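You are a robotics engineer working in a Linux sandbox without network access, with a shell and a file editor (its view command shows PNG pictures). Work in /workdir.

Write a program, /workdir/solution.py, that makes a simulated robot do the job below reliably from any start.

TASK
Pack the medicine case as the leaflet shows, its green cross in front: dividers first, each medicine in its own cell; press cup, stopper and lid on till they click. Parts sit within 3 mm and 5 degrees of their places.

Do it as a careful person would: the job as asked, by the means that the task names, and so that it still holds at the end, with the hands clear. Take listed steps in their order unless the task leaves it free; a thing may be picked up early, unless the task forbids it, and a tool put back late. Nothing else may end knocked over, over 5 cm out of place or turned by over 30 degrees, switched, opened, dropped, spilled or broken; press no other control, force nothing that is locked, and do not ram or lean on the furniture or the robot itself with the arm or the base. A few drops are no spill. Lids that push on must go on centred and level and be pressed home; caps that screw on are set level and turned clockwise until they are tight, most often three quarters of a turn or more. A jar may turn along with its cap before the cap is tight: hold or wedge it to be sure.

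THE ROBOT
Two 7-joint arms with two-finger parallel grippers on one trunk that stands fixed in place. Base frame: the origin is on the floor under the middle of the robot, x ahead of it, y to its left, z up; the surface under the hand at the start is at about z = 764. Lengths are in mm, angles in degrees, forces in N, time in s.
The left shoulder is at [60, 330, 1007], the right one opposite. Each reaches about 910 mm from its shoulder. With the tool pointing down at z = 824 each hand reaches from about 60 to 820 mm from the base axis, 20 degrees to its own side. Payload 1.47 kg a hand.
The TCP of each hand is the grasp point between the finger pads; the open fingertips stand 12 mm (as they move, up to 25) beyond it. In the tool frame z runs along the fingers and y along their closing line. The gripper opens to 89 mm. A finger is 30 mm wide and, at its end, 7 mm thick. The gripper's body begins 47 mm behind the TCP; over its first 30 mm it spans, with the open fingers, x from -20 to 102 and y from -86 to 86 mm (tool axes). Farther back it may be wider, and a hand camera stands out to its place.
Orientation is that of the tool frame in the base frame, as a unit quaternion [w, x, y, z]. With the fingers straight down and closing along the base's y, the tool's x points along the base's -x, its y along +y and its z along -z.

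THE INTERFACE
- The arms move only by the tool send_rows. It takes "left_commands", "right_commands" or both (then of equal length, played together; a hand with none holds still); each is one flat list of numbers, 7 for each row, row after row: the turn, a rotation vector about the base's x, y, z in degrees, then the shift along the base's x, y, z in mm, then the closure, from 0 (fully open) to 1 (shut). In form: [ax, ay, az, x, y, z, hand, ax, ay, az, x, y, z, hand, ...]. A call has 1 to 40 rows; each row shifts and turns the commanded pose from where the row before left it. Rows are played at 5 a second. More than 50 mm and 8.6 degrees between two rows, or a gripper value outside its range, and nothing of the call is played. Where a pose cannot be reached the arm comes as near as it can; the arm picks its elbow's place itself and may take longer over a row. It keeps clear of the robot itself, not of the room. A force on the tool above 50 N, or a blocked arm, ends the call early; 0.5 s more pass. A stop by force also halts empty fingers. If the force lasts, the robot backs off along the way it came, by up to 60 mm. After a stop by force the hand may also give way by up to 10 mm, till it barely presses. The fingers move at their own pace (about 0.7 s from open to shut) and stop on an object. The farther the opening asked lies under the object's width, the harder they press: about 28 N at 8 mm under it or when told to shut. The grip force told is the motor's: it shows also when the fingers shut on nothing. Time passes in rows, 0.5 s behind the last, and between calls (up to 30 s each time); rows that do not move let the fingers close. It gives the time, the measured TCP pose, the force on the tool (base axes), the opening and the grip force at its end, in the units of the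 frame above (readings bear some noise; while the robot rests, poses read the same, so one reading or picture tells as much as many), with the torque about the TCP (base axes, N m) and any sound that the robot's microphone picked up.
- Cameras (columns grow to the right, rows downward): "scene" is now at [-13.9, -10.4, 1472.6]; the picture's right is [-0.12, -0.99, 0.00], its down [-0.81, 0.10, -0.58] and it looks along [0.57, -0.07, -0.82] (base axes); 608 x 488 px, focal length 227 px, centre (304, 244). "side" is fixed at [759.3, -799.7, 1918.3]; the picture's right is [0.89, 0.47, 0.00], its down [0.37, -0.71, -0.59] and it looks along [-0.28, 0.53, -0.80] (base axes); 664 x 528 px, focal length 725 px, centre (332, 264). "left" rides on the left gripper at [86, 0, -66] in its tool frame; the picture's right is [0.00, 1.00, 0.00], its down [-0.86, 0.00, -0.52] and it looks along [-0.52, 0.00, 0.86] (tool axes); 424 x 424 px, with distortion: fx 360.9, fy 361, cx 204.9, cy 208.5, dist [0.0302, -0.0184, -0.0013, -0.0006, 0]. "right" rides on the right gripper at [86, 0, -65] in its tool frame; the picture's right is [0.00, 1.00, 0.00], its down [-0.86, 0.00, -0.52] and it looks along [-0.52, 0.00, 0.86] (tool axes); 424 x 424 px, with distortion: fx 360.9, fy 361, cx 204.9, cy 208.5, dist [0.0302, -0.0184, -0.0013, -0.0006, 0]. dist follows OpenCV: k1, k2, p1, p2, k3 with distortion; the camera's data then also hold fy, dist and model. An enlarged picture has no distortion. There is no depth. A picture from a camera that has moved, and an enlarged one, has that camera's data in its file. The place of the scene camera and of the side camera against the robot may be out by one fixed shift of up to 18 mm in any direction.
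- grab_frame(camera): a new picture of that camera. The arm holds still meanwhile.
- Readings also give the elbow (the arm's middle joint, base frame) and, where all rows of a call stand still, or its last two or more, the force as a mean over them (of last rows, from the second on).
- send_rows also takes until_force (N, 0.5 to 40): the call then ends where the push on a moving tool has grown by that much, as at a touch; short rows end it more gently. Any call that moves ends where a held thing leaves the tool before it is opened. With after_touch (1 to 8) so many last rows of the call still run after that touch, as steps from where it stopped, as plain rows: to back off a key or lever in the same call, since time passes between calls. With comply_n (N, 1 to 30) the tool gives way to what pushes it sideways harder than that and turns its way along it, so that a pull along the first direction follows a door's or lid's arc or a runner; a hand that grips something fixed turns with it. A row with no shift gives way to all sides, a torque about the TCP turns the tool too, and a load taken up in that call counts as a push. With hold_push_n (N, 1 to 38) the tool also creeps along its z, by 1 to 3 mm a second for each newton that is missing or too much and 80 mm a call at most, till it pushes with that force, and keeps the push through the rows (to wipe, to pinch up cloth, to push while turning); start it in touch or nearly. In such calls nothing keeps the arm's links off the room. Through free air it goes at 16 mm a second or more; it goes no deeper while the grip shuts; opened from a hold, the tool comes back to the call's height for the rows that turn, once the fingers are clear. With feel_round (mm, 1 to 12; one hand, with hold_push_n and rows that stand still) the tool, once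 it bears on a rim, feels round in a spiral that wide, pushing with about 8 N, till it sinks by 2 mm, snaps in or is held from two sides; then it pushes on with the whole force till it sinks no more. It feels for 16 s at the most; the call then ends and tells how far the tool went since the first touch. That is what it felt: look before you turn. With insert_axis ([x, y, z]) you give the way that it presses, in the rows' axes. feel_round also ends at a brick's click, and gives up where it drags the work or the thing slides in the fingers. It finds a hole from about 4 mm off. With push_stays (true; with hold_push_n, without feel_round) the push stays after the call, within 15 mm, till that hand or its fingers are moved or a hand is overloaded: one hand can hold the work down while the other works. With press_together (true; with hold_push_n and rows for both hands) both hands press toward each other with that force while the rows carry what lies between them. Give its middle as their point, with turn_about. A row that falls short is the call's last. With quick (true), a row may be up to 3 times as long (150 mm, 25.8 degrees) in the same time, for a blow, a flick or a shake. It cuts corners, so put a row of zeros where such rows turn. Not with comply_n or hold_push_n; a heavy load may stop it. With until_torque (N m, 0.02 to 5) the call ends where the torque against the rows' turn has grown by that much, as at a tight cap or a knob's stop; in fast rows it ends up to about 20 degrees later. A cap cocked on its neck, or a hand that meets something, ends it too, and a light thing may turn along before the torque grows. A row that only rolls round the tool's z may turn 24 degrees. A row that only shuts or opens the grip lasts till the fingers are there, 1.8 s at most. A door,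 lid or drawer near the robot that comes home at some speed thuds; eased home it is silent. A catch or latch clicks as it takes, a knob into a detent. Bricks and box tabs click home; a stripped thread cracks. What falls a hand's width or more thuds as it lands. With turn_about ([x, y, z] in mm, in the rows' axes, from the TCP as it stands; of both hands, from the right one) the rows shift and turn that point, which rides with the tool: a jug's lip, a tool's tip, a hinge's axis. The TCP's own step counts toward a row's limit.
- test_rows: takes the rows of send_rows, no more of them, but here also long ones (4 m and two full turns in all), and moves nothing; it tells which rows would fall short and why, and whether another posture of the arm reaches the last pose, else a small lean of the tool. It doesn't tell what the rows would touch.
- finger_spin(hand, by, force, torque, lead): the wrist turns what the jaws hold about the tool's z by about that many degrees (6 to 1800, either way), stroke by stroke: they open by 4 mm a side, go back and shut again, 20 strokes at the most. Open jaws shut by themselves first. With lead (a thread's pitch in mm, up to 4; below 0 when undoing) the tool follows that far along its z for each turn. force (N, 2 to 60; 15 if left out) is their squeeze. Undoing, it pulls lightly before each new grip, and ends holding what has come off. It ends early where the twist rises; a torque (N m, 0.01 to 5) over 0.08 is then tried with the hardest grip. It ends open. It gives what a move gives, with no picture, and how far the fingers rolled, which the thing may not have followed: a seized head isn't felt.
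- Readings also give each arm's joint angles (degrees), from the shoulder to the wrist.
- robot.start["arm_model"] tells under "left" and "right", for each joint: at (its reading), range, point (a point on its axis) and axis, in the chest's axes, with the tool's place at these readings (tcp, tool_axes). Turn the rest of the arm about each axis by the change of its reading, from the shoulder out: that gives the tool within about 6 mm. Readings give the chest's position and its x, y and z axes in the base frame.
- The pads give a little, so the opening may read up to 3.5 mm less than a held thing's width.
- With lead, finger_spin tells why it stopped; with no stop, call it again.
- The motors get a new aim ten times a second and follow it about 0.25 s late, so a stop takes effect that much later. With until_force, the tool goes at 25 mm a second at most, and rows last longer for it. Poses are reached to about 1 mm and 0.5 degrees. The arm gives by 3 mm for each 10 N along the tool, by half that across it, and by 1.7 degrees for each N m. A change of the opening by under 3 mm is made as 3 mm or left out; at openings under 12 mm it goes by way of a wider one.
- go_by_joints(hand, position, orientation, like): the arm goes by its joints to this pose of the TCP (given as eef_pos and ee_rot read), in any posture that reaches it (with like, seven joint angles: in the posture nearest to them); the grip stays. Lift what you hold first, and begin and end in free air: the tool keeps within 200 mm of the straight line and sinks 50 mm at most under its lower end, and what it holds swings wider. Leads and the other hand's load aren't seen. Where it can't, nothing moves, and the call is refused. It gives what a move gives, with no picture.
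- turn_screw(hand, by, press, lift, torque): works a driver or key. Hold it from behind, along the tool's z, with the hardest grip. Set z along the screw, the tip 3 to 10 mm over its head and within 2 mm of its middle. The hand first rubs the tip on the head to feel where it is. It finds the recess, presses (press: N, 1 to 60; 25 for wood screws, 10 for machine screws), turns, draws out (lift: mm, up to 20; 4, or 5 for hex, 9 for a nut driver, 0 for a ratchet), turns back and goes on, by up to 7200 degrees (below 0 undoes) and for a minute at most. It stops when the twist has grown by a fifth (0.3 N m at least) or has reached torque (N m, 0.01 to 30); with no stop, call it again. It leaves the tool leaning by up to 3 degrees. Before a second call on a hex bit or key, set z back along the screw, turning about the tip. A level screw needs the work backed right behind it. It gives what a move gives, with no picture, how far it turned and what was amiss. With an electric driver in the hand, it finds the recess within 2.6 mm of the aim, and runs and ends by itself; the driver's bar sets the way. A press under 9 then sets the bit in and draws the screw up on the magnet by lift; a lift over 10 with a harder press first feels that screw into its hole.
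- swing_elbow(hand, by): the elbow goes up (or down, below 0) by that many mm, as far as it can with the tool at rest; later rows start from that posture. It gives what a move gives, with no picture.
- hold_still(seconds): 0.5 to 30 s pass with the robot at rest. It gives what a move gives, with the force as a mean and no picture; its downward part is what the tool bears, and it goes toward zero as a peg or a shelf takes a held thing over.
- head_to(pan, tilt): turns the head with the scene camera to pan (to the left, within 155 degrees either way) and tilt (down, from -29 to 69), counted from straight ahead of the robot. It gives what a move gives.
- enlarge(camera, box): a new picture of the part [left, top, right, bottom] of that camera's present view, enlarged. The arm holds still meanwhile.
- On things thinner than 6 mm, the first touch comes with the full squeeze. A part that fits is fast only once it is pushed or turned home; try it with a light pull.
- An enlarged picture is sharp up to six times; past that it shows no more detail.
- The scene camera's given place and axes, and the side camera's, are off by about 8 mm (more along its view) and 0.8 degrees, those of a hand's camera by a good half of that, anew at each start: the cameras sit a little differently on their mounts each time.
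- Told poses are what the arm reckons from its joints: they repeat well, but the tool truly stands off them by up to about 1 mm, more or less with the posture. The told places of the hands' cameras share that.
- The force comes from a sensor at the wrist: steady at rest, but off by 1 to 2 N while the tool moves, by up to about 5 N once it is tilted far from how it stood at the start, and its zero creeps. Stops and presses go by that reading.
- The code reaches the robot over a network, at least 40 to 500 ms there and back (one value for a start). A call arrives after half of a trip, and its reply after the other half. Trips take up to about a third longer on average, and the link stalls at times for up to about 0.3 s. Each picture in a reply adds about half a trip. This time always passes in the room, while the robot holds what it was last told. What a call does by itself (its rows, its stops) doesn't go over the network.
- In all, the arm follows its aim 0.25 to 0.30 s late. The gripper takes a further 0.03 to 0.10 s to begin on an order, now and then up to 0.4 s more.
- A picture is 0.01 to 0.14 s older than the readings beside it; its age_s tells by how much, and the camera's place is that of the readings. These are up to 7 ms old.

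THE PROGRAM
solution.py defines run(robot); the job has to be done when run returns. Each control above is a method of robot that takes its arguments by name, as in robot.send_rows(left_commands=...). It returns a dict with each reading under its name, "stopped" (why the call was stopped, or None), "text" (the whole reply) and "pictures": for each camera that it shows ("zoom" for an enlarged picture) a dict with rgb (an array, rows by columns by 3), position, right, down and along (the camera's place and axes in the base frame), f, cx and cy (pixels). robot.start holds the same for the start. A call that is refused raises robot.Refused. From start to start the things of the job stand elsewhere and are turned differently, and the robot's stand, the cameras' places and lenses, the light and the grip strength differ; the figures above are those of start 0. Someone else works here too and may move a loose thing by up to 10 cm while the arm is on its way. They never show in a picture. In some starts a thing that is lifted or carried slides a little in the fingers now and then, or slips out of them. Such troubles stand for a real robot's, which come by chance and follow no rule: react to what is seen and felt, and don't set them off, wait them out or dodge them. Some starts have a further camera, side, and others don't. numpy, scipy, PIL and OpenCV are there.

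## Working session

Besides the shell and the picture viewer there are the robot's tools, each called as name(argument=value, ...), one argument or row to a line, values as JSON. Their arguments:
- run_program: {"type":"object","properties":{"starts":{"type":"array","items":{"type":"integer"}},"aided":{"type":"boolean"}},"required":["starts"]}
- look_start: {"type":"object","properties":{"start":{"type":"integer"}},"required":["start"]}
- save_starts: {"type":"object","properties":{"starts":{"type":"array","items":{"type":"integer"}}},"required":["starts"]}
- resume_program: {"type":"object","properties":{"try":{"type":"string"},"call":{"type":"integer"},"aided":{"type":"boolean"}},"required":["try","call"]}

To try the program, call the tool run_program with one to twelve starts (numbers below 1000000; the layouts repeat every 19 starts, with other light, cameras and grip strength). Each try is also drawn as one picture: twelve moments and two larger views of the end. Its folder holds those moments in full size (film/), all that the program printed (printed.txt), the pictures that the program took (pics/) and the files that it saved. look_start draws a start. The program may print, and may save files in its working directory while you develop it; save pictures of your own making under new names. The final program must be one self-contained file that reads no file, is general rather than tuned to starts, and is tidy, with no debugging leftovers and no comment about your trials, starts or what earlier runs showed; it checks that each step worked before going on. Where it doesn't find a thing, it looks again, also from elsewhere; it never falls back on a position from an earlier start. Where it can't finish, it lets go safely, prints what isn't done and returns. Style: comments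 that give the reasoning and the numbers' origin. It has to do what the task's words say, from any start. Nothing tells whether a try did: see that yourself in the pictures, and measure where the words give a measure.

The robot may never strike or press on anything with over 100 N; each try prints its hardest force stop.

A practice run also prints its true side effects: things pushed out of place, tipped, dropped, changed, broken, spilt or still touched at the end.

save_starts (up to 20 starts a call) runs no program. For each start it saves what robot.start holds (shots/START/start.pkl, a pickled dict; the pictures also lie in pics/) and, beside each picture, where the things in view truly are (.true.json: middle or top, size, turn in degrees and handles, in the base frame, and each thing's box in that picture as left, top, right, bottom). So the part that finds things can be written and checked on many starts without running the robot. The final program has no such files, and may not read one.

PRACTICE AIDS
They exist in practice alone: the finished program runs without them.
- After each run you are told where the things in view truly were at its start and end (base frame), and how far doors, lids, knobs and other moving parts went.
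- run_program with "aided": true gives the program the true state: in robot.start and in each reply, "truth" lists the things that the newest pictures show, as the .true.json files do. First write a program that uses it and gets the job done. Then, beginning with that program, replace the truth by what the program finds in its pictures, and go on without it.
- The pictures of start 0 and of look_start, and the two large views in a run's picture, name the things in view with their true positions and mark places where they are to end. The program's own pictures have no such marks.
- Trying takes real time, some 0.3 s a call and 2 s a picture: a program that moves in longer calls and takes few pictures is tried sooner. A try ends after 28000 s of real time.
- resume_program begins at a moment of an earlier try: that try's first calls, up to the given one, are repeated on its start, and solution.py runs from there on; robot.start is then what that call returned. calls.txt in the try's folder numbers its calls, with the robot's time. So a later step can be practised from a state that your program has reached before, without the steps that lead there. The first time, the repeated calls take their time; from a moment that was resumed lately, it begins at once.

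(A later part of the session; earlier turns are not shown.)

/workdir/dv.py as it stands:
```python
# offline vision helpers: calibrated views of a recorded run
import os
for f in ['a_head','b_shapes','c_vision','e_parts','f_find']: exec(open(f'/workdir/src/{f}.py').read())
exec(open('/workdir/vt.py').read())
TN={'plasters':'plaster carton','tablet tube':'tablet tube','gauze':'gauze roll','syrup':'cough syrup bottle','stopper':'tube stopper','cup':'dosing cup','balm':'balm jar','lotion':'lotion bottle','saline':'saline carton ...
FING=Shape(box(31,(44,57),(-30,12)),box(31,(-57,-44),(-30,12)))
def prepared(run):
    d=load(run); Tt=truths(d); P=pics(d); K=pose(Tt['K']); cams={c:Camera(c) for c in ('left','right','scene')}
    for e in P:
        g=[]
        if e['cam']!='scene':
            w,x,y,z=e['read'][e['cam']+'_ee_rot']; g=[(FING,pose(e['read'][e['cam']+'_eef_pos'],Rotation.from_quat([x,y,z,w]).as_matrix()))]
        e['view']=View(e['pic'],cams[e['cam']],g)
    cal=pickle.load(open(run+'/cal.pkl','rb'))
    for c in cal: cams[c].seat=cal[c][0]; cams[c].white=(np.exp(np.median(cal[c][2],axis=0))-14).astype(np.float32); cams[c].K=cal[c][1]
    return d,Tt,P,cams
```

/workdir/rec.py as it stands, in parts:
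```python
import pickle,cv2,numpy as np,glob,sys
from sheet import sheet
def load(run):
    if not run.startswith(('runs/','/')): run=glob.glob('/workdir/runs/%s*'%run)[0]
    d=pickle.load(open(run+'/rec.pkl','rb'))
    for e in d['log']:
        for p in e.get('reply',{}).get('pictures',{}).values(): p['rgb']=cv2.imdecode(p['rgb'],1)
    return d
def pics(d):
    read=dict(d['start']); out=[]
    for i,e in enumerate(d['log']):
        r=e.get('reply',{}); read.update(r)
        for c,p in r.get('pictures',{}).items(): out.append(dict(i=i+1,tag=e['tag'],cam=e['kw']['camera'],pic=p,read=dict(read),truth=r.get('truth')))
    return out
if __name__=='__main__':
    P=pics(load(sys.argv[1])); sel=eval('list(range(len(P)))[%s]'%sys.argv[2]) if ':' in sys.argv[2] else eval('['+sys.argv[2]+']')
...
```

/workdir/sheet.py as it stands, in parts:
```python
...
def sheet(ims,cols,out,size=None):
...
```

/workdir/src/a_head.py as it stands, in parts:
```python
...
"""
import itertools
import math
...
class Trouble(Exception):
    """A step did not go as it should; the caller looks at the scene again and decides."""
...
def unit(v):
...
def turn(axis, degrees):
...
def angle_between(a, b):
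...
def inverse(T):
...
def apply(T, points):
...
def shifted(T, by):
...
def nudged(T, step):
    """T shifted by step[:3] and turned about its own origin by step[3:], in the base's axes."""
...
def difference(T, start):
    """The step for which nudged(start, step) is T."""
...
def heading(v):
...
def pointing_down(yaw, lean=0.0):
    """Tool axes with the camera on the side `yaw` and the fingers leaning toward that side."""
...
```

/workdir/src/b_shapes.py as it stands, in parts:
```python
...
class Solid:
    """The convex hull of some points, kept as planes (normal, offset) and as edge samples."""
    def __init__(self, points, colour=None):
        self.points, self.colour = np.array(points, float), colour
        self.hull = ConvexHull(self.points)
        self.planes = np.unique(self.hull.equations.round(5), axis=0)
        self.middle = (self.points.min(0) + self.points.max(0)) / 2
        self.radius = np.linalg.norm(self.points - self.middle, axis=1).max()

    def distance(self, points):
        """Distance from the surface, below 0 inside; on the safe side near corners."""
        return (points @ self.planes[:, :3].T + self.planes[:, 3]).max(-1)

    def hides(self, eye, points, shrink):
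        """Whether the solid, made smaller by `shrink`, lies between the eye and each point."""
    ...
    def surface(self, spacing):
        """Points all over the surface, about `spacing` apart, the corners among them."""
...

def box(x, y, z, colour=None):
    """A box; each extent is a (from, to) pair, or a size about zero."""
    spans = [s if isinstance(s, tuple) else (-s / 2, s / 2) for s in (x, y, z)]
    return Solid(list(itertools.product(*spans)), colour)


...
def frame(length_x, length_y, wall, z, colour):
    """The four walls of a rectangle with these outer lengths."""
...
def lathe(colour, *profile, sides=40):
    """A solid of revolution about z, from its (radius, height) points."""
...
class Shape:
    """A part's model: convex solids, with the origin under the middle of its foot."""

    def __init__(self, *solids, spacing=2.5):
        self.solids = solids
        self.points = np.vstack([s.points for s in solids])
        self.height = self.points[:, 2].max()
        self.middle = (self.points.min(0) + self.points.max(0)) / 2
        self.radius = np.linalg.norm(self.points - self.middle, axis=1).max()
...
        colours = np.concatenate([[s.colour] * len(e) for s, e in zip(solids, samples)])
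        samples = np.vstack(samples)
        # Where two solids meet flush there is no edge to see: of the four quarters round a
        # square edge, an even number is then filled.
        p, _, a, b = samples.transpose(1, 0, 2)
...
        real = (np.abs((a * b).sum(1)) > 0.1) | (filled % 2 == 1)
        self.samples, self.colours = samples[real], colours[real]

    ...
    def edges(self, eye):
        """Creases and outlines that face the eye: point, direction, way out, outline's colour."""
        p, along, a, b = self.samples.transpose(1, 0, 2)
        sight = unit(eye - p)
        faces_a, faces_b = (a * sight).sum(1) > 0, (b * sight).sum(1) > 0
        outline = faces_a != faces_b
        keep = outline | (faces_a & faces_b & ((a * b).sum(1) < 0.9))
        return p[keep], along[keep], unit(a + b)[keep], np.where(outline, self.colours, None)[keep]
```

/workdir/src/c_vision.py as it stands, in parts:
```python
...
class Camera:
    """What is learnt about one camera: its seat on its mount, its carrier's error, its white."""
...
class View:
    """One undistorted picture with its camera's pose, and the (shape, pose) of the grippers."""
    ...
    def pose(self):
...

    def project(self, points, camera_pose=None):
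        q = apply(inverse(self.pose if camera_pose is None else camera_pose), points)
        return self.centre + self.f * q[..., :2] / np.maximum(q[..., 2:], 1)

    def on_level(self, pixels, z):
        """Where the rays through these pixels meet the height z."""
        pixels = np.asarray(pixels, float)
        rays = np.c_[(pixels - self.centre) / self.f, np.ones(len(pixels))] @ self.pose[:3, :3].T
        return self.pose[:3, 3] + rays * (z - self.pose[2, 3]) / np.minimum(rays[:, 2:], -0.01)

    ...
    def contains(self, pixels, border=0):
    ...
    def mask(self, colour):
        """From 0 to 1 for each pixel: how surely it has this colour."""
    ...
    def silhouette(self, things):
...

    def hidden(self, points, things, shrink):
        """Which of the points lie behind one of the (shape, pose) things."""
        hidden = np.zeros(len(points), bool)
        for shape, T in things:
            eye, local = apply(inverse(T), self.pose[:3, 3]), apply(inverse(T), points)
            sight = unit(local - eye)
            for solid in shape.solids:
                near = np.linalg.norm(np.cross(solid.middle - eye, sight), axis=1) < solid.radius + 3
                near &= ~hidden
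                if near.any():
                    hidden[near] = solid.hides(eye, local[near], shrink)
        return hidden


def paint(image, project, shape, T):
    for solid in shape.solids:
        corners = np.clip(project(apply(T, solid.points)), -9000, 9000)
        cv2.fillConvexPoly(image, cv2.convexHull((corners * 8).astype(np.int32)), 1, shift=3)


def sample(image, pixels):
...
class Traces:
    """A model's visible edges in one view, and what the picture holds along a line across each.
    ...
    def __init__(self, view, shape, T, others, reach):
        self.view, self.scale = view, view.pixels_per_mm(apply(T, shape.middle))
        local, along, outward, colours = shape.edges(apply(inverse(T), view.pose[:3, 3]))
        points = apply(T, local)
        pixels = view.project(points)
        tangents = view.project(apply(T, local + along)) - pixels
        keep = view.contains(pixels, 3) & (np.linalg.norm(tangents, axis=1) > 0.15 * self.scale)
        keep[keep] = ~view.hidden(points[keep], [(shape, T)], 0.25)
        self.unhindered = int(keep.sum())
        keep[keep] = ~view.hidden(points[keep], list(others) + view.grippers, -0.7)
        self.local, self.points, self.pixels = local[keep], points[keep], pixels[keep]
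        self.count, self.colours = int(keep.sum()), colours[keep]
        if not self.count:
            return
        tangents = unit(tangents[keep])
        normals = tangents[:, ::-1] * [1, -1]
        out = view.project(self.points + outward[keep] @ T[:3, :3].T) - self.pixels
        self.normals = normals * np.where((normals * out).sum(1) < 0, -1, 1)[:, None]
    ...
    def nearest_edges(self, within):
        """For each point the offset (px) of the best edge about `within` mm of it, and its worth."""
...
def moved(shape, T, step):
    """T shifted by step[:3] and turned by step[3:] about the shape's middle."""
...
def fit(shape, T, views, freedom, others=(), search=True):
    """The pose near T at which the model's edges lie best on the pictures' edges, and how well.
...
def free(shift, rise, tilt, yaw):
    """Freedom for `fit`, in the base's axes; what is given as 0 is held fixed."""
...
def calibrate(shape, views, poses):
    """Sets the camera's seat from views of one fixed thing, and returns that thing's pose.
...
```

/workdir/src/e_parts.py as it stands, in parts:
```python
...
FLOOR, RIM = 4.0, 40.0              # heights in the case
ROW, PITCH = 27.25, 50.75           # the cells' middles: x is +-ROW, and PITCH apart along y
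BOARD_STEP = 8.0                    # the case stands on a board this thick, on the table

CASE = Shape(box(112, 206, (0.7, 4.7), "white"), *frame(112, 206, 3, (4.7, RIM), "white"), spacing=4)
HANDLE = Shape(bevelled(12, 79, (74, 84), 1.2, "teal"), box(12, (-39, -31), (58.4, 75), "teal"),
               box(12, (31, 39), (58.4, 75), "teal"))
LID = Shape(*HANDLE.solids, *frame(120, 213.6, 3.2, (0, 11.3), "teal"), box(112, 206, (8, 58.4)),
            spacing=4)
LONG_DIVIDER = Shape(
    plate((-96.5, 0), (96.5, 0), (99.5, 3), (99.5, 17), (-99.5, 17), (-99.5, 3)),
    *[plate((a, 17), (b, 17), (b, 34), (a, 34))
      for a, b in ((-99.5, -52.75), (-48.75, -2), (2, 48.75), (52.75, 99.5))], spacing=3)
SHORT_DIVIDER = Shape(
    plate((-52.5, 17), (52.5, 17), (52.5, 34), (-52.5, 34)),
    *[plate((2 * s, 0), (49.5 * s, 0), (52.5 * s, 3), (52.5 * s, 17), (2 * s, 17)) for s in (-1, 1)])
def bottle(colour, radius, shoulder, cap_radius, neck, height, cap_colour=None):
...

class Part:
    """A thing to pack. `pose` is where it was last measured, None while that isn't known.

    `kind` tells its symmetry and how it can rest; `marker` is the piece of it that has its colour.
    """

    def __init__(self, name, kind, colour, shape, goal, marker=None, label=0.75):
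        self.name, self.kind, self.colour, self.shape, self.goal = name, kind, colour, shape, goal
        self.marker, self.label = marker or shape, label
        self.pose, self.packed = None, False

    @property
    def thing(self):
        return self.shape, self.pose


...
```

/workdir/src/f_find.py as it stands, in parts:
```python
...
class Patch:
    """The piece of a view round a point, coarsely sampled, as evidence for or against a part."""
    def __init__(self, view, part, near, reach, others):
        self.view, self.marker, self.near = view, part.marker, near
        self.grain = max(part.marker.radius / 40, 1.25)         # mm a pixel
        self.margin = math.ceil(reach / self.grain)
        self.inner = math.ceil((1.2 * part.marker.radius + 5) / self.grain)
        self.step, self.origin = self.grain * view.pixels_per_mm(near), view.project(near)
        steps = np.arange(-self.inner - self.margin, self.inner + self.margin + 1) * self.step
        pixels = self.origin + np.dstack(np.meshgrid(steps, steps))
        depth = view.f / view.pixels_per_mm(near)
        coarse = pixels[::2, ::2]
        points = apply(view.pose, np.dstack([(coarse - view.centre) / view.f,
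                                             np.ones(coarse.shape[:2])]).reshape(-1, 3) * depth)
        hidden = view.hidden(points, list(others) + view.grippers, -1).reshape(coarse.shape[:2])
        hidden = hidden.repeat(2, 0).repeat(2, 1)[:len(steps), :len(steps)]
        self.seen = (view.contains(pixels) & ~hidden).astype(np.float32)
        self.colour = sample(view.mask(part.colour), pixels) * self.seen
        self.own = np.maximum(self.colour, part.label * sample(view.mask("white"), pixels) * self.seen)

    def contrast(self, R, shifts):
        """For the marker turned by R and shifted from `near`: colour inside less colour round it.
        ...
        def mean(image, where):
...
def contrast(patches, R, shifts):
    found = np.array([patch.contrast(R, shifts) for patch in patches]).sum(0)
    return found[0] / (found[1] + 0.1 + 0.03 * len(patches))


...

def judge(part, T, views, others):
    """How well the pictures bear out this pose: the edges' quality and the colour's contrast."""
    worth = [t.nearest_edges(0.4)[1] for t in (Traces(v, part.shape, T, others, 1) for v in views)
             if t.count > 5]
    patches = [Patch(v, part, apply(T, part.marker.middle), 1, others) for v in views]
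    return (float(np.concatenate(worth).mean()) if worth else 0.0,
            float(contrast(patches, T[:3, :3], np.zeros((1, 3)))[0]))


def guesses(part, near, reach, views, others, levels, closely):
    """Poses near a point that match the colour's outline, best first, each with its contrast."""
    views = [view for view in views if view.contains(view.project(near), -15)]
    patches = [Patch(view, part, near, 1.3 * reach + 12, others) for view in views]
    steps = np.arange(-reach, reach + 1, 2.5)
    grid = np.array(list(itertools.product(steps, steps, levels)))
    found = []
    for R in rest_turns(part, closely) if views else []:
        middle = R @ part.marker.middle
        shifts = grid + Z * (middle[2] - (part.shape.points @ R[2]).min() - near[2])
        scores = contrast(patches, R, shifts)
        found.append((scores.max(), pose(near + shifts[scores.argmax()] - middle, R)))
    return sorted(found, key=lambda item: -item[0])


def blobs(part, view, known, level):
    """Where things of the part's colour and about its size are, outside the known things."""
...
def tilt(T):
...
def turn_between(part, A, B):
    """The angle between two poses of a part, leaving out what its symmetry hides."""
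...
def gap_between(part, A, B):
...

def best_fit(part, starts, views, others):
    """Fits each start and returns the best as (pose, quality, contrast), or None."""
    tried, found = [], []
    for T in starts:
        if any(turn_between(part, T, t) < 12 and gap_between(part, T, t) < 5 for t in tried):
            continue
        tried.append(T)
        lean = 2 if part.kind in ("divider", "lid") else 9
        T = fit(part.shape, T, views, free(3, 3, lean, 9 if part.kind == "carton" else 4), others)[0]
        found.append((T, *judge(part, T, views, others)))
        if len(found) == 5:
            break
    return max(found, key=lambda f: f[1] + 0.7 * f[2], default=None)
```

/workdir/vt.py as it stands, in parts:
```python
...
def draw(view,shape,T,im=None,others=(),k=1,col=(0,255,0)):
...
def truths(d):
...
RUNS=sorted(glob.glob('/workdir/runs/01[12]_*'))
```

```bash
cd /workdir && python3 - <<'E'
from vt import *
for r in RUNS:
    d=load(r); T=truths(d); l=T.get('medicine leaflet')
    if l: print(np.array(l['centre'])-T['K'],l['yaw'],l['size'], np.array(T['case lid']['centre'])-T['K'], T['K'])
rep=[e for e in d['log'] if e['call']=='send_rows'][5]['reply']; print({k:v for k,v in rep.items() if k not in('truth','text')})
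E
cat > t13.py <<'E'
exec(open('dv.py').read())
def leaf(p):
    return Shape(Solid([(x,y,z) for y in(-p['w'],p['w']) for x,z in((-96.5,0),(p['xt'],p['h']),(p['xb'],0))],'white'),spacing=8)
p=dict(w=210,xt=20,h=265,xb=96.5)
ims=[]
for r in (RUNS[1],RUNS[5]):
    d,Tt,P,cams=prepared(r); t=Tt['medicine leaflet']; T=pose([*t['centre'][:2],764],turn(Z,t['yaw']+90))
    v=[e['view'] for e in P if e['tag']=='headzoom'][0]; cams['scene'].white=np.float32([200,195,180])
    K=cams['right'].K; Kh,q=fit(CASE,K,[v],free(25,10,1,2)); print(difference(Kh,K),q); cams['scene'].offset=K@inverse(Kh)
    im=draw(v,CASE,K,k=1.5); ims.append(draw(v,leaf(p),T,im,k=1.5))
sheet(ims,2,'v/a.png')
E
rm -f v/a.png; python3 t13.py
```

```text
[377.   4. 125.] -87.0 [420.0, 193.0, 265.0] [155.   0.  42.] [480. -90. 772.]
[343.  42. 125.] -93.0 [420.0, 193.0, 265.0] [155.   0.  42.] [430.  10. 772.]
[346. -24. 125.] -88.0 [420.0, 193.0, 265.0] [155.   0.  42.] [430. -90. 772.]
[369. -13. 125.] -89.0 [420.0, 193.0, 265.0] [155.   0.  42.] [580.  60. 772.]
[372.  15. 125.] -89.0 [420.0, 193.0, 265.0] [155.   0.  42.] [480.  60. 772.]
[378.  47. 125.] -91.0 [420.0, 193.0, 265.0] [155.   0.  42.] [580. -40. 772.]
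[354. -18. 125.] -93.0 [420.0, 193.0, 265.0] [155.   0.  42.] [630.  60. 772.]
[359. -27. 125.] -97.0 [420.0, 193.0, 265.0] [155.   0.  42.] [630.  10. 772.]
[363. -49. 125.] -88.0 [420.0, 193.0, 265.0] [155.   0.  42.] [530.  60. 772.]
{'stopped': None, 't': 30.6, 'left_eef_pos': [530.9, 60.3, 1010.1], 'left_ee_rot': [0.045, 0.952, -0.253, 0.168], 'left_wrist_force': [-0.4, 0.7, 0.1], 'left_wrist_torque': [-0.08, -0.06, -0.01], 'left_gripper_width': 88.8, 'left_gripper_force': 0.0, 'left_joint angles': [-13.9, -1.7, 43.3, 118.0, 2.0, 43.2, -1.4], 'left_elbow': [97.1, 301.8, 1300.8], 'right_eef_pos': [329.9, -469.9, 1090.5], 'right_ee_rot': [0.002, 0.985, -0.172, -0.001], 'right_wrist_force': [0.0, 0.0, -0.1], 'right_wrist_torque': [0.01, 0.01, -0.01], 'right_gripper_width': 88.8, 'right_gripper_force': 0.0, 'right_joint angles': [-26.0, -33.5, -0.9, 126.9, -0.7, 86.7, -6.9], 'right_elbow': [-46.1, -279.0, 1280.1], "left joints allow a turn about the tool's z of": [170.0, -170.0], 'chest position': [0.3, 0.0, 1007.2], 'chest axes': [[1.0, -0.0001, 0.0], [0.0001, 1.0, 0.0], [0.0, 0.0, 1.0]], 'head pan, tilt': [0.1, 50.0], 'pictures': {}}
[-2.61  7.06  5.5  -0.53 -0.88  0.31] 0.6177815654593504Traceback (most recent call last):
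  File "/workdir/t13.py", line 7, in <module>
    d,Tt,P,cams=prepared(r); t=Tt['medicine leaflet']; T=pose([*t['centre'][:2],764],turn(Z,t['yaw']+90))
                               ~~^^^^^^^^^^^^^^^^^^^^
KeyError: 'medicine leaflet'
```

View /workdir/v/a.png

```text
The path /workdir/v/a.png does not exist. Please provide a valid path.
```

```bash
cd /workdir && sed -i 's/for r in (RUNS\[1\],RUNS\[5\])/for r in (RUNS[1],RUNS[2])/' t13.py && python3 t13.py
```

```text
[-2.61  7.06  5.5  -0.53 -0.88  0.31] 0.6177815654593504
[ 2.9  -3.69  8.71 -0.76 -0.86 -0.75] 0.6077364055407112
```

View /workdir/v/a.png

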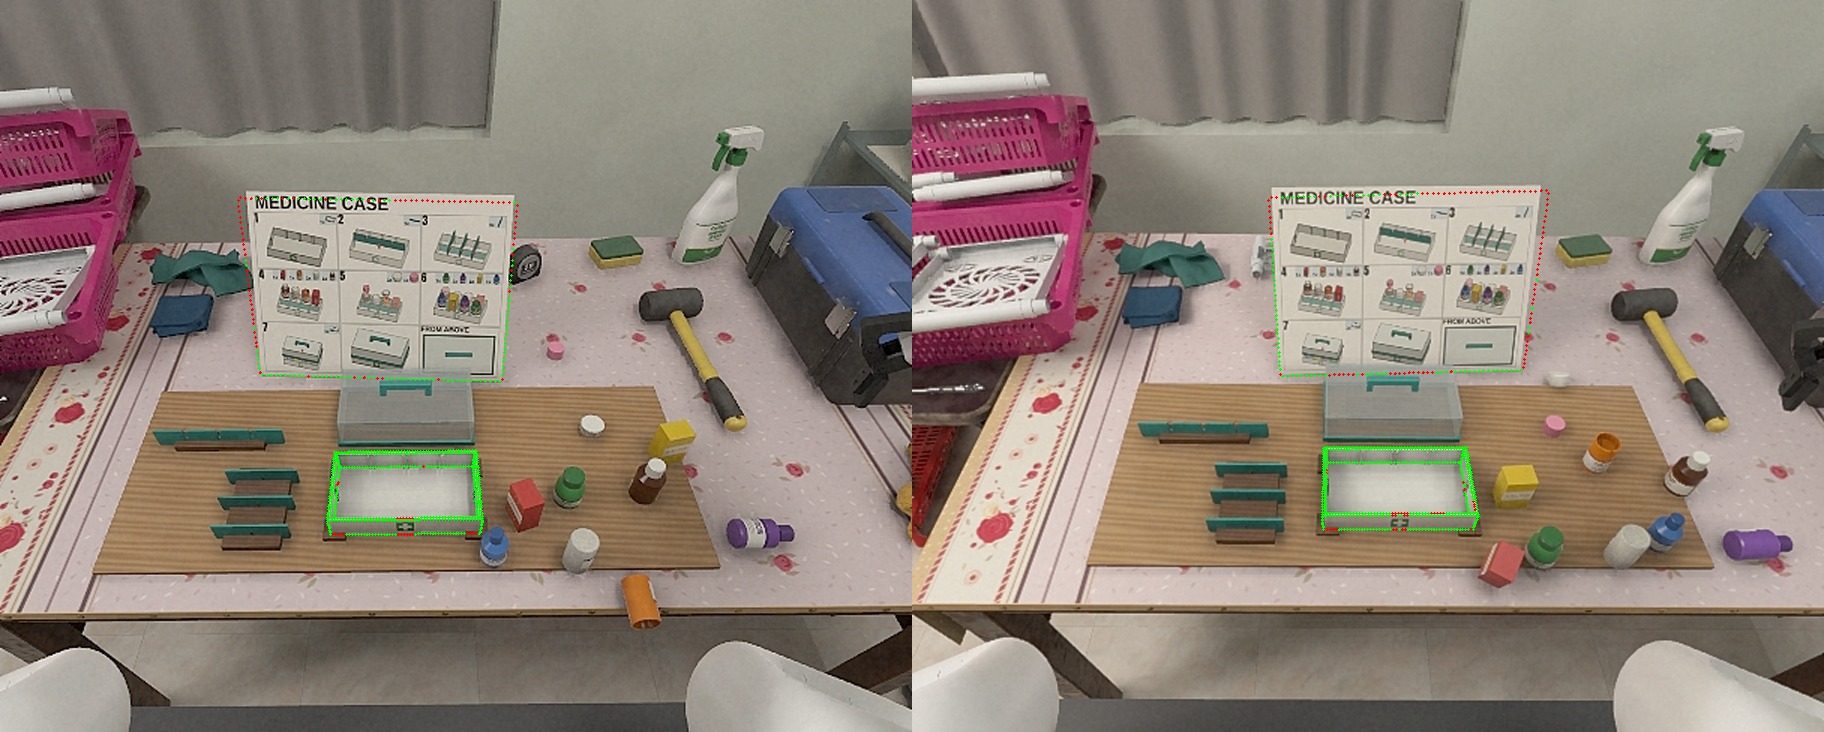

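```bash
cd /workdir && cat > src/d_arm.py <<'E'


# ------------------------------------------------------------------------------------- arms

FULL_OPENING = 88.9
ROW_SHIFT, ROW_TURN, MOST_ROWS = 45.0, 8.0, 40      # a little under the interface's limits
CAMERA_AT = np.array([86.0, 0.0, -66.0])            # in the tool frame, as the interface tells
CAMERA_ALONG = np.array([-0.518, 0.0, 0.855])
WRIST_BEHIND, WRIST_ASIDE = 247.0, 76.0             # from the TCP to joint 6, from arm_model
LONGEST_REACH = 636.0                               # shoulder to joint 6; 649 is fully stretched
JOINT_MARGIN = np.array([20, 10, 20, 8, 40, 10, 20])    # the arm picks its own elbow: leave room


def fingertip(opening):
    """How far the fingertips stand beyond the TCP; they swing on links 55 mm long."""
    return math.sqrt(55 ** 2 - (opening / 2 - 9) ** 2) - 30


@functools.lru_cache(maxsize=None)
def gripper(opening):
    """The gripper in the tool frame: its fingers, the whole of it, and points all over it."""
    y, tip = opening / 2, fingertip(opening)
    pads, links = [], []
    for s in (-1, 1):
        pads += [box(31, (s * y, s * (y + 6.5)), (tip - 39, tip)),
                 box(16, (s * (y + 6.5), s * (y + 12.5)), (tip - 40, tip - 7.5))]
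        knee = (52 + 0.4 * opening, -39 - 0.34 * opening)
        outline = [(13.5, y + 4.5, tip - 40), (13.5, y + 17.5, tip - 40), (6, y + 12.5, tip - 22),
                   (7, knee[0], knee[1] + 6), (7, knee[0], knee[1] - 8), (15, 20, -75), (15, 50, -85)]
        links += [Solid([(t * a, s * b, c) for a, b, c in outline for t in (-1, 1)])]
    body = [Solid([(s * x, t * 50, z) for x, z in ((20, -47), (33, -150))
                   for s in (-1, 1) for t in (-1, 1)]),
            Solid([(x, s * 15, z) for x, z in ((68, -52), (88, -47), (103, -66), (103, -92), (30, -90),
                                               (30, -150)) for s in (-1, 1)]),     # camera, bracket
            box((-57, -30), 50, (-118, -80)),
            lathe(None, (41, -260), (41, -150), sides=12)]
    points = ([s.surface(4.5) for s in pads] + [s.surface(8) for s in links]
              + [s.surface(13) for s in body])
    return Shape(*pads, *links, spacing=50), Shape(*pads, *links, *body, spacing=50), np.vstack(points)


def capsule(a, b, radius):
    corners = unit(np.array([d for d in itertools.product((-1, 0, 1), repeat=3) if any(d)], float))
    return Solid(np.vstack([a + radius * corners, b + radius * corners]))


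class Link:
    """The robot, with its latest readings and the sounds heard so far."""

    def __init__(self, robot):
        self.robot, self.readings, self.sounds = robot, dict(robot.start), []

    def call(self, control, **arguments):
        try:
            reply = getattr(self.robot, control)(**arguments)
        except self.robot.Refused as refusal:
            raise Trouble(f"{control} was refused: {refusal}") from None
        self.readings.update(reply)
        if reply.get("heard"):
            self.sounds.append(str(reply["heard"]))
        return reply


class Arm:
    """One arm. Rows are steps from the commanded pose, so that pose is tracked in `aim`.

    `held` is None, or the part in the fingers, whose pose in the tool frame is `in_hand`.
    """

    def __init__(self, link, name):
        self.link, self.name, self.camera = link, name, Camera(name)
        self.side = 1 if name == "left" else -1
        start = link.robot.start
        self.model = {k: np.array(v) for k, v in start["arm_model"][name].items()}
        self.chest = pose(start["chest position"], np.array(start["chest axes"]).T)
        self.shoulder = apply(self.chest, self.model["point"][0])
        self.aim, self.asked = self.pose, self.opening
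        self.held = self.in_hand = None

    def reading(self, what):
        return np.array(self.link.readings[f"{self.name}_{what}"], float)

    @property
    def pose(self):
        w, x, y, z = self.reading("ee_rot")
        told = pose(self.reading("eef_pos"), Rotation.from_quat([x, y, z, w]).as_matrix())
        return self.camera.offset @ told

    @property
    def opening(self):
        return float(self.reading("gripper_width"))

    @property
    def force(self):
        return self.reading("wrist_force")

    def forward(self, joints):
        """The tool's pose at these joint angles, and each joint's axis and a point on it."""
        T, axes, points = self.chest, [], []
        turns = Rotation.from_rotvec(self.model["axis"] * (joints - self.model["at"])[:, None],
                                     degrees=True).as_matrix()
        for R, axis, point in zip(turns, self.model["axis"], self.model["point"]):
            axes.append(T[:3, :3] @ axis)
            points.append(apply(T, point))
            T = T @ pose(point - R @ point, R)
        tool = T @ pose(self.model["tcp"], self.model["tool_axes"].T)
        return tool, np.array(axes), np.array(points)

    def bones(self, joints):
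        """The shoulder, the elbow, the two wrist joints and the gripper's root."""
        tool, _, points = self.forward(joints)
        return np.vstack([points[[1, 3, 5]], apply(tool, [[0, 0, -WRIST_BEHIND], [0, 0, -150]])])

    def body(self):
        """The whole arm as the other arm's obstacle: its links are some 100 mm thick."""
        bones = self.bones(self.reading("joint angles"))
        hand = Solid(apply(self.pose, box((-85, 130), 230, (-150, 50)).points))
        links = [capsule(a, b, 85) for a, b in zip(bones, bones[1:])]
        return Shape(hand, *links, spacing=500), np.eye(4)

    def stretch(self, T):
        """The least distance from the shoulder to the wrist with which the tool can be at T."""
        d = T[:3, 3] - WRIST_BEHIND * T[:3, 2] - self.shoulder
        along = d @ T[:3, 2]
        return math.hypot(along, math.sqrt(max(d @ d - along ** 2, 0)) - WRIST_ASIDE)

    def posture(self, T, margin=1.0):
        """Joint angles for T with the elbow straight up; None if they are near their limits."""
        if not 140 + 35 * margin < self.stretch(T) < LONGEST_REACH + 10 * (1 - margin):
            return None
        d = T[:3, 3] - WRIST_BEHIND * T[:3, 2] - self.shoulder
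        joints = np.array([-self.side * heading(d), 15, 0, 100, 0, 65, 0.0])
        free = [0, 1, 3, 4, 5, 6]
        for count in range(30):
            tool, axes, points = self.forward(joints)
            if count == 0:      # begin with joint 7 on the right side of its circle
                x = T[:3, 0] - T[:3, 2] * (T[:3, 0] @ tool[:3, 2]) / max(T[:3, 2] @ tool[:3, 2], 0.3)
                joints[6] = math.degrees(math.atan2(np.cross(tool[:3, 0], x) @ axes[6],
                                                    tool[:3, 0] @ x))
                continue
            error = difference(T, tool) * [1, 1, 1, 4, 4, 4]    # a degree counts as 4 mm
            if np.abs(error).max() < 0.3:
                joints[6] = (joints[6] + 180) % 360 - 180
                low, high = self.model["range"].T
                room = np.minimum(joints - low, high - joints)
                return joints if (room > margin * JOINT_MARGIN).all() else None
            J = np.c_[np.cross(axes, tool[:3, 3] - points) * math.pi / 180, 4 * axes][free].T
            step = np.linalg.solve(J.T @ J + 0.02 * np.eye(6), J.T @ error)
            joints[free] += step * min(1, 25 / np.abs(step).max())
            joints[3] = max(joints[3], 26)      # keep the elbow bent the usual way
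        return None

    def rows_through(self, poses, step):
        told = inverse(self.camera.offset)
        rows, last = [], self.aim
        closure = float(np.clip(1 - self.asked / FULL_OPENING, 0, 1))
        for T in poses:
            d = difference(told @ T, told @ last)
            count = max(1, math.ceil(max(np.linalg.norm(d[:3]) / step,
                                         np.linalg.norm(d[3:]) / ROW_TURN)))
            rows += [[*map(float, d[3:] / count), *map(float, d[:3] / count), closure]] * count
            last = T
        return rows

    def move(self, *poses, step=ROW_SHIFT, touch=None):
        """Goes straight through the poses; with `touch` (N), True if that force ended the move."""
        rows = self.rows_through(poses, step)
        options = {"until_force": float(touch)} if touch else {}
        for first in range(0, len(rows), MOST_ROWS):
            flat = sum(rows[first:first + MOST_ROWS], [])
            reply = self.link.call("send_rows", **{f"{self.name}_commands": flat}, **options)
            short = [text for key, text in reply.items() if "out of reach" in key]
            if reply["stopped"] or short:
                self.aim = self.pose        # after a stop the robot commands where it has got to
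                if touch and "as much as was asked" in str(reply["stopped"]):
                    return True
                raise Trouble(f"the {self.name} arm stopped: {reply['stopped'] or short[0]}")
        self.aim = poses[-1]
        return False

    def open_to(self, width):
        self.asked = min(width, FULL_OPENING)
        self.move(self.aim)

    def raise_elbow(self):
        """The elbow wanders sideways under rows; `posture` and `bones` count on its being up."""
        clean = self.posture(self.aim, margin=0)
        if clean is not None and abs(self.reading("joint angles")[6] - clean[6]) > 15:
            self.link.call("swing_elbow", hand=self.name, by=150)

    def go_by_joints(self, T):
        told = inverse(self.camera.offset) @ T
        x, y, z, w = Rotation.from_matrix(told[:3, :3]).as_quat()
        self.link.call("go_by_joints", hand=self.name, position=told[:3, 3].tolist(),
                       orientation=[w, x, y, z], like=self.posture(T, margin=0).tolist())
        self.aim = self.pose
E
sed -i 's/^import itertools/import functools\nimport itertools/' src/a_head.py
cat > t14.py <<'E'
def run(robot):
    link=Link(robot); L,R=Arm(link,'left'),Arm(link,'right')
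    def park(a): return pose([330,a.side*470,1090],pointing_down(a.side*20,0))
    for a in (L,R):
        p=park(a); a.move(pose(p[:3,3],a.aim[:3,:3])); a.go_by_joints(p)
    np.set_printoptions(precision=1,suppress=True,linewidth=200)
    def go(T):
        a,b=R.posture(R.aim,0),R.posture(T,0); n=int(np.abs(a-b).max()//6)+1
        path=[R.forward(a+(b-a)*k/n)[0] for k in range(1,n)]+[T]
        r=link.call('test_rows',right_commands=sum(R.rows_through(path,45)[:40],[])); print({k:v for k,v in r.items() if k not in ('truth','pictures')})
        R.move(*path); print('now',R.reading('joint angles'),'clean',b,R.reading('elbow'),R.bones(b)[1],difference(R.pose,R.aim))
        t=link.readings['t']; r=link.call('swing_elbow',hand='right',by=150); print('  swung',R.reading('joint angles'),R.reading('elbow'),difference(R.pose,R.aim),r['stopped'],r['t']-t,[ (k,v) for k,v in r.items() if not k.startswith(('left','right','chest','truth','text','pic','head'))])
    go(pose([500,0,950],pointing_down(100,0)))
    go(pose([330,-300,950],pointing_down(-120,10)))
    go(pose([750,-250,930],pointing_down(0,30)))
    go(pose([450,-250,900],pointing_down(30,70)))
    go(pose([300,-150,950],pointing_down(150,-10)))
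E
cat src/a_head.py src/b_shapes.py src/c_vision.py src/d_arm.py t14.py > solution.py
```

```text
(no output)
```

run_program(
  starts=[2],
  aided=true,
)

```text
start 2: the program ran to its end; ended at 56 s after 19 calls; force stops 0; side effects: none; picture: runs/013_start2/film.png
truly, at the start (base frame, mm): long divider middle [685.0, 200.0, 789.0], turned -90.0 degrees; short divider middle [520.0, 120.0, 789.0], turned -90.0 degrees; short divider middle [565.0, 120.0, 789.0], turned -90.0 degrees; short divider middle [610.0, 120.0, 789.0], turned -90.0 degrees; cough syrup bottle middle [646.0, -509.0, 809.0], turned -142.0 degrees; gauze roll middle [582.0, -305.0, 803.0], turned 138.0 degrees; tablet tube middle [481.0, -407.0, 801.0], turned -137.0 degrees; plaster carton middle [664.0, -333.0, 804.0], turned 134.0 degrees; eye drop bottle middle [475.0, -225.0, 805.0], turned 71.0 degrees; saline carton middle [613.0, -395.0, 804.0], turned -109.0 degrees; lotion bottle middle [645.0, -259.0, 810.0], turned 7.0 degrees; balm jar middle [513.0, -319.0, 802.0], turned -135.0 degrees; dosing cup middle [786.0, -337.0, 782.0], turned -23.0 degrees; tube stopper middle [795.0, -260.0, 782.0], turned -25.0 degrees; case lid middle [735.0, -90.0, 814.0], turned -90.0 degrees; medicine case middle [580.0, -90.0, 792.0], turned -90.0 degrees
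truly, at the end (base frame, mm): long divider middle [685.0, 200.0, 789.0], turned -90.0 degrees; short divider middle [520.0, 120.0, 789.0], turned -90.0 degrees; short divider middle [565.0, 120.0, 789.0], turned -90.0 degrees; short divider middle [610.0, 120.0, 789.0], turned -90.0 degrees; cough syrup bottle middle [646.0, -509.0, 809.0], turned -142.0 degrees; gauze roll middle [582.0, -305.0, 803.0], turned 138.0 degrees; tablet tube middle [481.0, -407.0, 801.0], turned -137.0 degrees; plaster carton middle [664.0, -333.0, 804.0], turned 134.0 degrees; eye drop bottle middle [475.0, -225.0, 805.0], turned 71.0 degrees; saline carton middle [613.0, -395.0, 804.0], turned -109.0 degrees; lotion bottle middle [645.0, -259.0, 810.0], turned 7.0 degrees; balm jar middle [513.0, -319.0, 802.0], turned -135.0 degrees; dosing cup middle [786.0, -337.0, 782.0], turned -23.0 degrees; tube stopper middle [795.0, -260.0, 782.0], turned -25.0 degrees; case lid middle [735.0, -90.0, 814.0], turned -90.0 degrees; medicine case middle [580.0, -90.0, 792.0], turned -90.0 degrees
{'stopped': None, 'text': 'every row is in reach', 'every row is in reach': ''}
now [ 13.8  18.   26.5  98.7  -8.7  65.6 -57.2] clean [ 36.9  16.    0.   99.5   0.   64.5 -63.1] [ 186.1 -274.9 1270.9] [ 165.1 -251.1 1273.9] [ 0.1  0.2  0.5 -0.3  0.2 -0. ]
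  swung [ 13.7  17.9  26.5  98.8  -8.6  65.5 -57.3] [ 185.  -274.9 1271. ] [ 0.2  0.1  0.7 -0.2  0.1 -0. ] None 1.1999999999999993 [('stopped', None), ('t', 22.9)]
{'stopped': None, 'text': 'every row is in reach', 'every row is in reach': ''}
now [-14.4 -36.9  23.3 149.1   5.8  71.2 121.7] clean [ 12.3 -33.7   0.  149.2  -7.8  71.5 135.3] [ -68.1 -275.9 1269.9] [ -56.1 -355.2 1279.7] [ 0.3 -0.2  0.3  0.1 -0.  -0. ]
  swung [ -4.5 -34.9  14.7 149.2   0.5  70.9 126.9] [ -64.1 -307.1 1276. ] [ 0.5 -0.1  0.4  0.   0.1  0.1] None 1.3999999999999986 [('stopped', None), ('t', 32.3)]
{'stopped': None, 'text': 'every row is in reach', 'every row is in reach': ''}
now [ -2.9  28.2  11.3  97.2 -19.   26.2  20.6] clean [ 7.  27.6  0.  97.8 -8.3 25.  13.6] [ 243.8 -328.9 1241.1] [ 241.  -307.6 1242.1] [ 0.4 -0.7  0.6 -0.1 -0.  -0. ]
  swung [ -2.9  28.2  11.4  97.3 -19.   26.1  20.6] [ 243.8 -328.9 1241.1] [ 0.2 -0.2  0.7  0.  -0.   0. ] None 1.2000000000000028 [('stopped', None), ('t', 39.2)]
{'stopped': None, 'text': 'every row is in reach', 'every row is in reach': ''}
now [ -37.7  -27.5   41.7  170.5  138.3   54.8 -144. ] clean [   0.3  -20.1    0.   168.2  137.6   43.8 -157.7] [   2.  -240.9 1284.9] [   8.6 -330.1 1300. ] [-0.8  0.4  0.4 -0.  -0.  -0. ]
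  swung [ -31.   -24.7   33.9  169.9  137.7   52.2 -147.1] [   4.  -262.  1290.9] [-0.3  0.1  0.5 -0.  -0.  -0. ] None 1.2999999999999972 [('stopped', None), ('t', 47.8)]
{'stopped': None, 'text': 'every row is in reach', 'every row is in reach': ''}
now [ -15.2  -57.4   48.9  150.7   34.1   70.7 -141.3] clean [  43.4  -36.3    0.   152.8  -11.    61.  -101.5] [-150.  -231.9 1194. ] [ -35.2 -419.7 1274.1] [-0.1  0.5  0.6  0.2  0.1 -0.1]
  swung [  23.5  -38.1   17.9  152.9    2.1   60.1 -112.8] [ -76.  -371.9 1268. ] [ 0.2  0.2  0.1  0.2  0.1 -0.1] None 1.6999999999999957 [('stopped', None), ('t', 55.8)]
```

```bash
cd /workdir && python3 - <<'E'
s=open('src/b_shapes.py').read()
s=s.replace('''        self.middle = (self.points.min(0) + self.points.max(0)) / 2
        self.radius = np.linalg.norm(self.points - self.middle, axis=1).max()

    def distance(self, points):
        """Distance from''','''        self.low, self.high = self.points.min(0), self.points.max(0)
        self.middle = (self.low + self.high) / 2
        self.radius = np.linalg.norm(self.points - self.middle, axis=1).max()

    def distance(self, points):
        """Distance from''')
s=s.replace('''    def __init__(self, *solids, spacing=2.5):
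        self.solids = solids
''','''    def __init__(self, *solids, spacing=2.5):
        self.solids, self.spacing = solids, spacing
''')
a=s.index("        samples = [s.edge_samples(spacing) for s in solids]"); b=s.index("    def distance(self, points):\n        return np.min")
s=s[:a]+'''
    @functools.cached_property
    def surface(self):
        return np.vstack([s.surface(8) for s in self.solids])

    @functools.cached_property
    def samples(self):
        """The solids' edge samples, and the colour that goes with each."""
        samples = [s.edge_samples(self.spacing) for s in self.solids]
        colours = np.concatenate([[s.colour] * len(e) for s, e in zip(self.solids, samples)])
        samples = np.vstack(samples)
        # Where two solids meet flush there is no edge to see: of the four quarters round a
        # square edge, an even number is then filled.
        p, _, a, b = samples.transpose(1, 0, 2)
        filled = sum(self.distance(p + 0.2 * (i * a + j * b)) < 0 for i in (-1, 1) for j in (-1, 1))
        real = (np.abs((a * b).sum(1)) > 0.1) | (filled % 2 == 1)
        return samples[real], colours[real]

'''+s[b:]
s=s.replace('''        p, along, a, b = self.samples.transpose(1, 0, 2)
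''','''        samples, colours = self.samples
        p, along, a, b = samples.transpose(1, 0, 2)
''').replace("np.where(outline, self.colours, None)","np.where(outline, colours, None)")
s=s.replace("        self.height = self.points[:, 2].max()\n","")
s=s.replace('''def box(x, y, z, colour=None):''','''class Pipe(Solid):
    """A solid of revolution whose top is open: the rim of its bore is one more edge."""

    def __init__(self, solid, bore):
        super().__init__(solid.points, solid.colour)
        self.bore = bore

    def edge_samples(self, spacing):
        around = np.linspace(0, 2 * math.pi, round(2 * math.pi * self.bore / spacing), endpoint=False)
        outward = np.c_[np.cos(around), np.sin(around), 0 * around]
        rim = [[self.bore * r + self.high[2] * Z, np.cross(Z, r), Z, unit(Z - 0.6 * r)] for r in outward]
        return np.vstack([super().edge_samples(spacing), rim])


def box(x, y, z, colour=None):''')
s+='''

# A thing is a pair (shape, pose).

def hidden(eye, points, things, shrink):
    """Which of the points lie behind one of the things, each made smaller by `shrink`."""
    behind = np.zeros(len(points), bool)
    for shape, T in things:
        start, local = apply(inverse(T), eye), apply(inverse(T), points)
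        sight = unit(local - start)
        for solid in shape.solids:
            to_middle = solid.middle - start
            near = to_middle @ to_middle - (sight @ to_middle) ** 2 < (solid.radius + 3) ** 2
            near &= ~behind
            if near.any():
                behind[near] = solid.hides(start, local[near], shrink)
    return behind


def clearance(points, things, enough):
    """The least distance of the points from the things, or `enough` if it is more."""
    low, high = points.min(0), points.max(0)
    for shape, T in things:
        middle = apply(T, shape.middle)
        if np.linalg.norm(middle - np.clip(middle, low, high)) < shape.radius + enough:
            local = apply(inverse(T), points)
            for solid in shape.solids:
                near = local[((local > solid.low - enough) & (local < solid.high + enough)).all(1)]
                if len(near):
                    enough = min(enough, solid.distance(near).min())
    return enough
'''
open('src/b_shapes.py','w').write(s)

s=open('src/c_vision.py').read()
a=s.index("\n    def hidden(self, points, things, shrink):"); b=s.index("\n\ndef paint(")
s=s[:a]+s[b:]
s=s.replace("~view.hidden(points[keep], [(shape, T)], 0.25)","~hidden(view.eye, points[keep], [(shape, T)], 0.25)").replace("~view.hidden(points[keep], list(others)","~hidden(view.eye, points[keep], list(others)")
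s=s.replace("        self.unhindered = int(keep.sum())\n","")
s=s.replace('''    def project(self, points, camera_pose=None):''','''    @property
    def eye(self):
        return self.pose[:3, 3]

    def project(self, points, camera_pose=None):''').replace("apply(inverse(T), view.pose[:3, 3])","apply(inverse(T), view.eye)").replace("return self.pose[:3, 3] + rays * (z - self.pose[2, 3])","return self.eye + rays * (z - self.eye[2])")
open('src/c_vision.py','w').write(s)

s=open('src/d_arm.py').read()
s=s.replace(", spacing=50)",")").replace(", spacing=500)",")")
s=s.replace('''        if clean is not None and abs(self.reading("joint angles")[6] - clean[6]) > 15:''','''        if clean is not None and np.abs(self.reading("joint angles") - clean)[2:].max() > 30:''')
open('src/d_arm.py','w').write(s)

s=open('src/f_find.py').read()
s=s.replace('''        hidden = view.hidden(points, list(others) + view.grippers, -1).reshape(coarse.shape[:2])
        hidden = hidden.repeat(2, 0).repeat(2, 1)[:len(steps), :len(steps)]
        self.seen = (view.contains(pixels) & ~hidden).astype(np.float32)''','''        behind = hidden(view.eye, points, list(others) + view.grippers, -1).reshape(coarse.shape[:2])
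        behind = behind.repeat(2, 0).repeat(2, 1)[:len(steps), :len(steps)]
        self.seen = (view.contains(pixels) & ~behind).astype(np.float32)''')
a=s.index("def judge("); b=s.index("def guesses(")
s=s[:a]+'''Sighting = collections.namedtuple("Sighting", "pose edges colour seen")


def judge(part, T, views, others):
    """How well the pictures bear out this pose.

    `edges` is the mean edge strength, `colour` the contrast (both about 0.7 where the part truly
    is, under 0.4 elsewhere), and `seen` the share of the part in sight, summed over the views.
    """
    worth = [t.nearest_edges(0.4)[1] for t in (Traces(v, part.shape, T, others, 1) for v in views)
             if t.count > 5]
    middle = apply(T, part.marker.middle)
    patches = [Patch(v, part, middle, 1, others) for v in views if v.contains(v.project(middle), -99)]
    if not worth or not patches:
        return Sighting(T, 0.0, 0.0, 0.0)
    colour, seen = contrast(patches, T[:3, :3], np.zeros((1, 3)))
    return Sighting(T, float(np.concatenate(worth).mean()), float(colour[0]), float(seen[0]))


def merit(sighting):
    return sighting.edges + 0.7 * sighting.colour


'''+s[b:]
s=s.replace('''    found = np.array([patch.contrast(R, shifts) for patch in patches]).sum(0)
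    return found[0] / (found[1] + 0.1 + 0.03 * len(patches))''','''    colour, seen = np.array([patch.contrast(R, shifts) for patch in patches]).sum(0)
    return colour / (seen + 0.1 + 0.03 * len(patches)), seen''').replace("scores = contrast(patches, R, shifts)","scores = contrast(patches, R, shifts)[0]")
a=s.index("def best_fit(")
s=s[:a]+'''def best_fit(part, starts, views, others):
    """Fits the first few starts that differ, and returns the best Sighting.

    A part that seems to stand nearly straight is also fitted standing quite straight, and that
    likelier pose is preferred: on squat white parts a wrong tilt can fit almost as well.
    """
    tried, found = [], []
    lean = 2 if part.kind in ("divider", "lid") else 9
    yaw = {"round": 0, "carton": 9}.get(part.kind, 4)
    for T in starts:
        if len(tried) < 5 and all(turn_between(part, T, t) > 12 or gap_between(part, T, t) > 5
                                  for t in tried):
            tried.append(T)
            T = fit(part.shape, T, views, free(3, 3, lean, yaw if tilt(T) < 10 else 9), others)[0]
            found.append(judge(part, T, views, others))
    best = max(found, key=merit)
    for T in [s.pose for s in found if tilt(s.pose) < 16]:
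        T = moved(part.shape, T, np.r_[0, 0, 0, unit(np.cross(T[:3, 2], Z)) * tilt(T)])
        straight = judge(part, fit(part.shape, T, views, free(3, 3, 0, yaw / 2), others)[0], views, others)
        if merit(straight) > merit(best) - 0.035 * (tilt(best.pose) > 0.01):
            best = straight
    return best
'''
open('src/f_find.py','w').write(s)

s=open('src/a_head.py').read()
s=s.replace("import functools","import collections\nimport functools")
open('src/a_head.py','w').write(s)

s=open('src/e_parts.py').read()
a=s.index("class Part:")
s=s[:a]+'''# A way to hold a part: the point between the pads, the width there, how far the fingertips reach
# past that point, the side that the camera is on when the part stands (as for pointing_down), how
# far under the width to close (9 mm gives the full 28 N; card and thin plastic get half), and a cost.
Hold = collections.namedtuple("Hold", "point width bite yaw squeeze cost")


class Part:
    """A thing to pack. `pose` is where it was last measured, None while that isn't known.

    `kind` tells its symmetry and how it can rest; `marker` is the piece of it that has its colour,
    and `label` how far white counts as its own. `goal` is its place in the case's frame, or in that
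    of the part `base`, and `entry` how far above that place it first can touch anything.
    """

    def __init__(self, name, kind, colour, shape, holds, goal, entry=RIM - FLOOR, clicks=False,
                 base=None, marker=None, label=0.75):
        self.name, self.kind, self.colour, self.shape, self.holds = name, kind, colour, shape, holds
        self.goal, self.entry, self.clicks, self.base = goal, entry, clicks, base
        self.marker, self.label = marker or shape, label
        self.pose = self.last_seen = None
        self.ruled_out = []
        self.packed = self.clicked = False

    @property
    def thing(self):
        return self.shape, self.pose

    @property
    def symmetries(self):
        return [pose(R=turn(Z, yaw)) for yaw in range(0, 360, 15 if self.kind == "round" else 180)]


def leaflet_steps():
    """The parts in the leaflet's order."""
    def cell(row, column):
        return pose([row * ROW, (1.5 - column) * PITCH, FLOOR])

    def round_part(name, shape, holds, goal, **more):
        holds = [Hold(Z * z, width, bite, 0, squeeze, cost)
                 for cost, (z, width, bite, squeeze) in enumerate(holds)]
        return Part(name, "round", shape.solids[0].colour, shape, holds, goal, **more)

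    def carton(name, colour, goal):
        holds = [Hold(Z * z, width, 9, yaw, 4, cost) for z, cost in ((55, 0), (44, 1))
                 for width, yaw in ((31, 0), (42, 90))]
        return Part(name, "carton", colour, Shape(box(42, 31, (0, 64), colour)), holds, goal)

    def divider(name, shape, offsets, goal):
        holds = [Hold(np.array([0, y, 25.5]), 3, 8.5, 90, 9, 0) for y in offsets]
        return Part(name, "divider", "teal", shape, holds, goal, label=0)

    tube = round_part("tablet tube", Shape(Pipe(lathe("orange", (16.7, 0), (18, 1.4), (18, 58)), 15.8)),
                      [(49, 36, 9, 4.5), (38, 36, 9, 4.5)], cell(1, 2))
    syrup = round_part("syrup", bottle("brown", 20, [(20, 48)], 11.6, 56.5, 74, "white"),
                       [(66, 23.2, 7, 9), (40, 40, 8, 9)], cell(1, 0))
    stopper = Shape(lathe("white", (13.5, 0), (15.5, 3), (15.5, 8)),
                    lathe("white", (18, 8), (18, 18.5), (16.5, 20)))
    return [
        divider("long divider", LONG_DIVIDER, [0], pose([0, 0, FLOOR])),
        # A short divider is held beside its middle, where it has to come down on the long one.
        *[divider(f"short divider {k + 1}", SHORT_DIVIDER, [-26.5, 26.5],
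                  pose([0, (k - 1) * PITCH, FLOOR], turn(Z, 90))) for k in range(3)],
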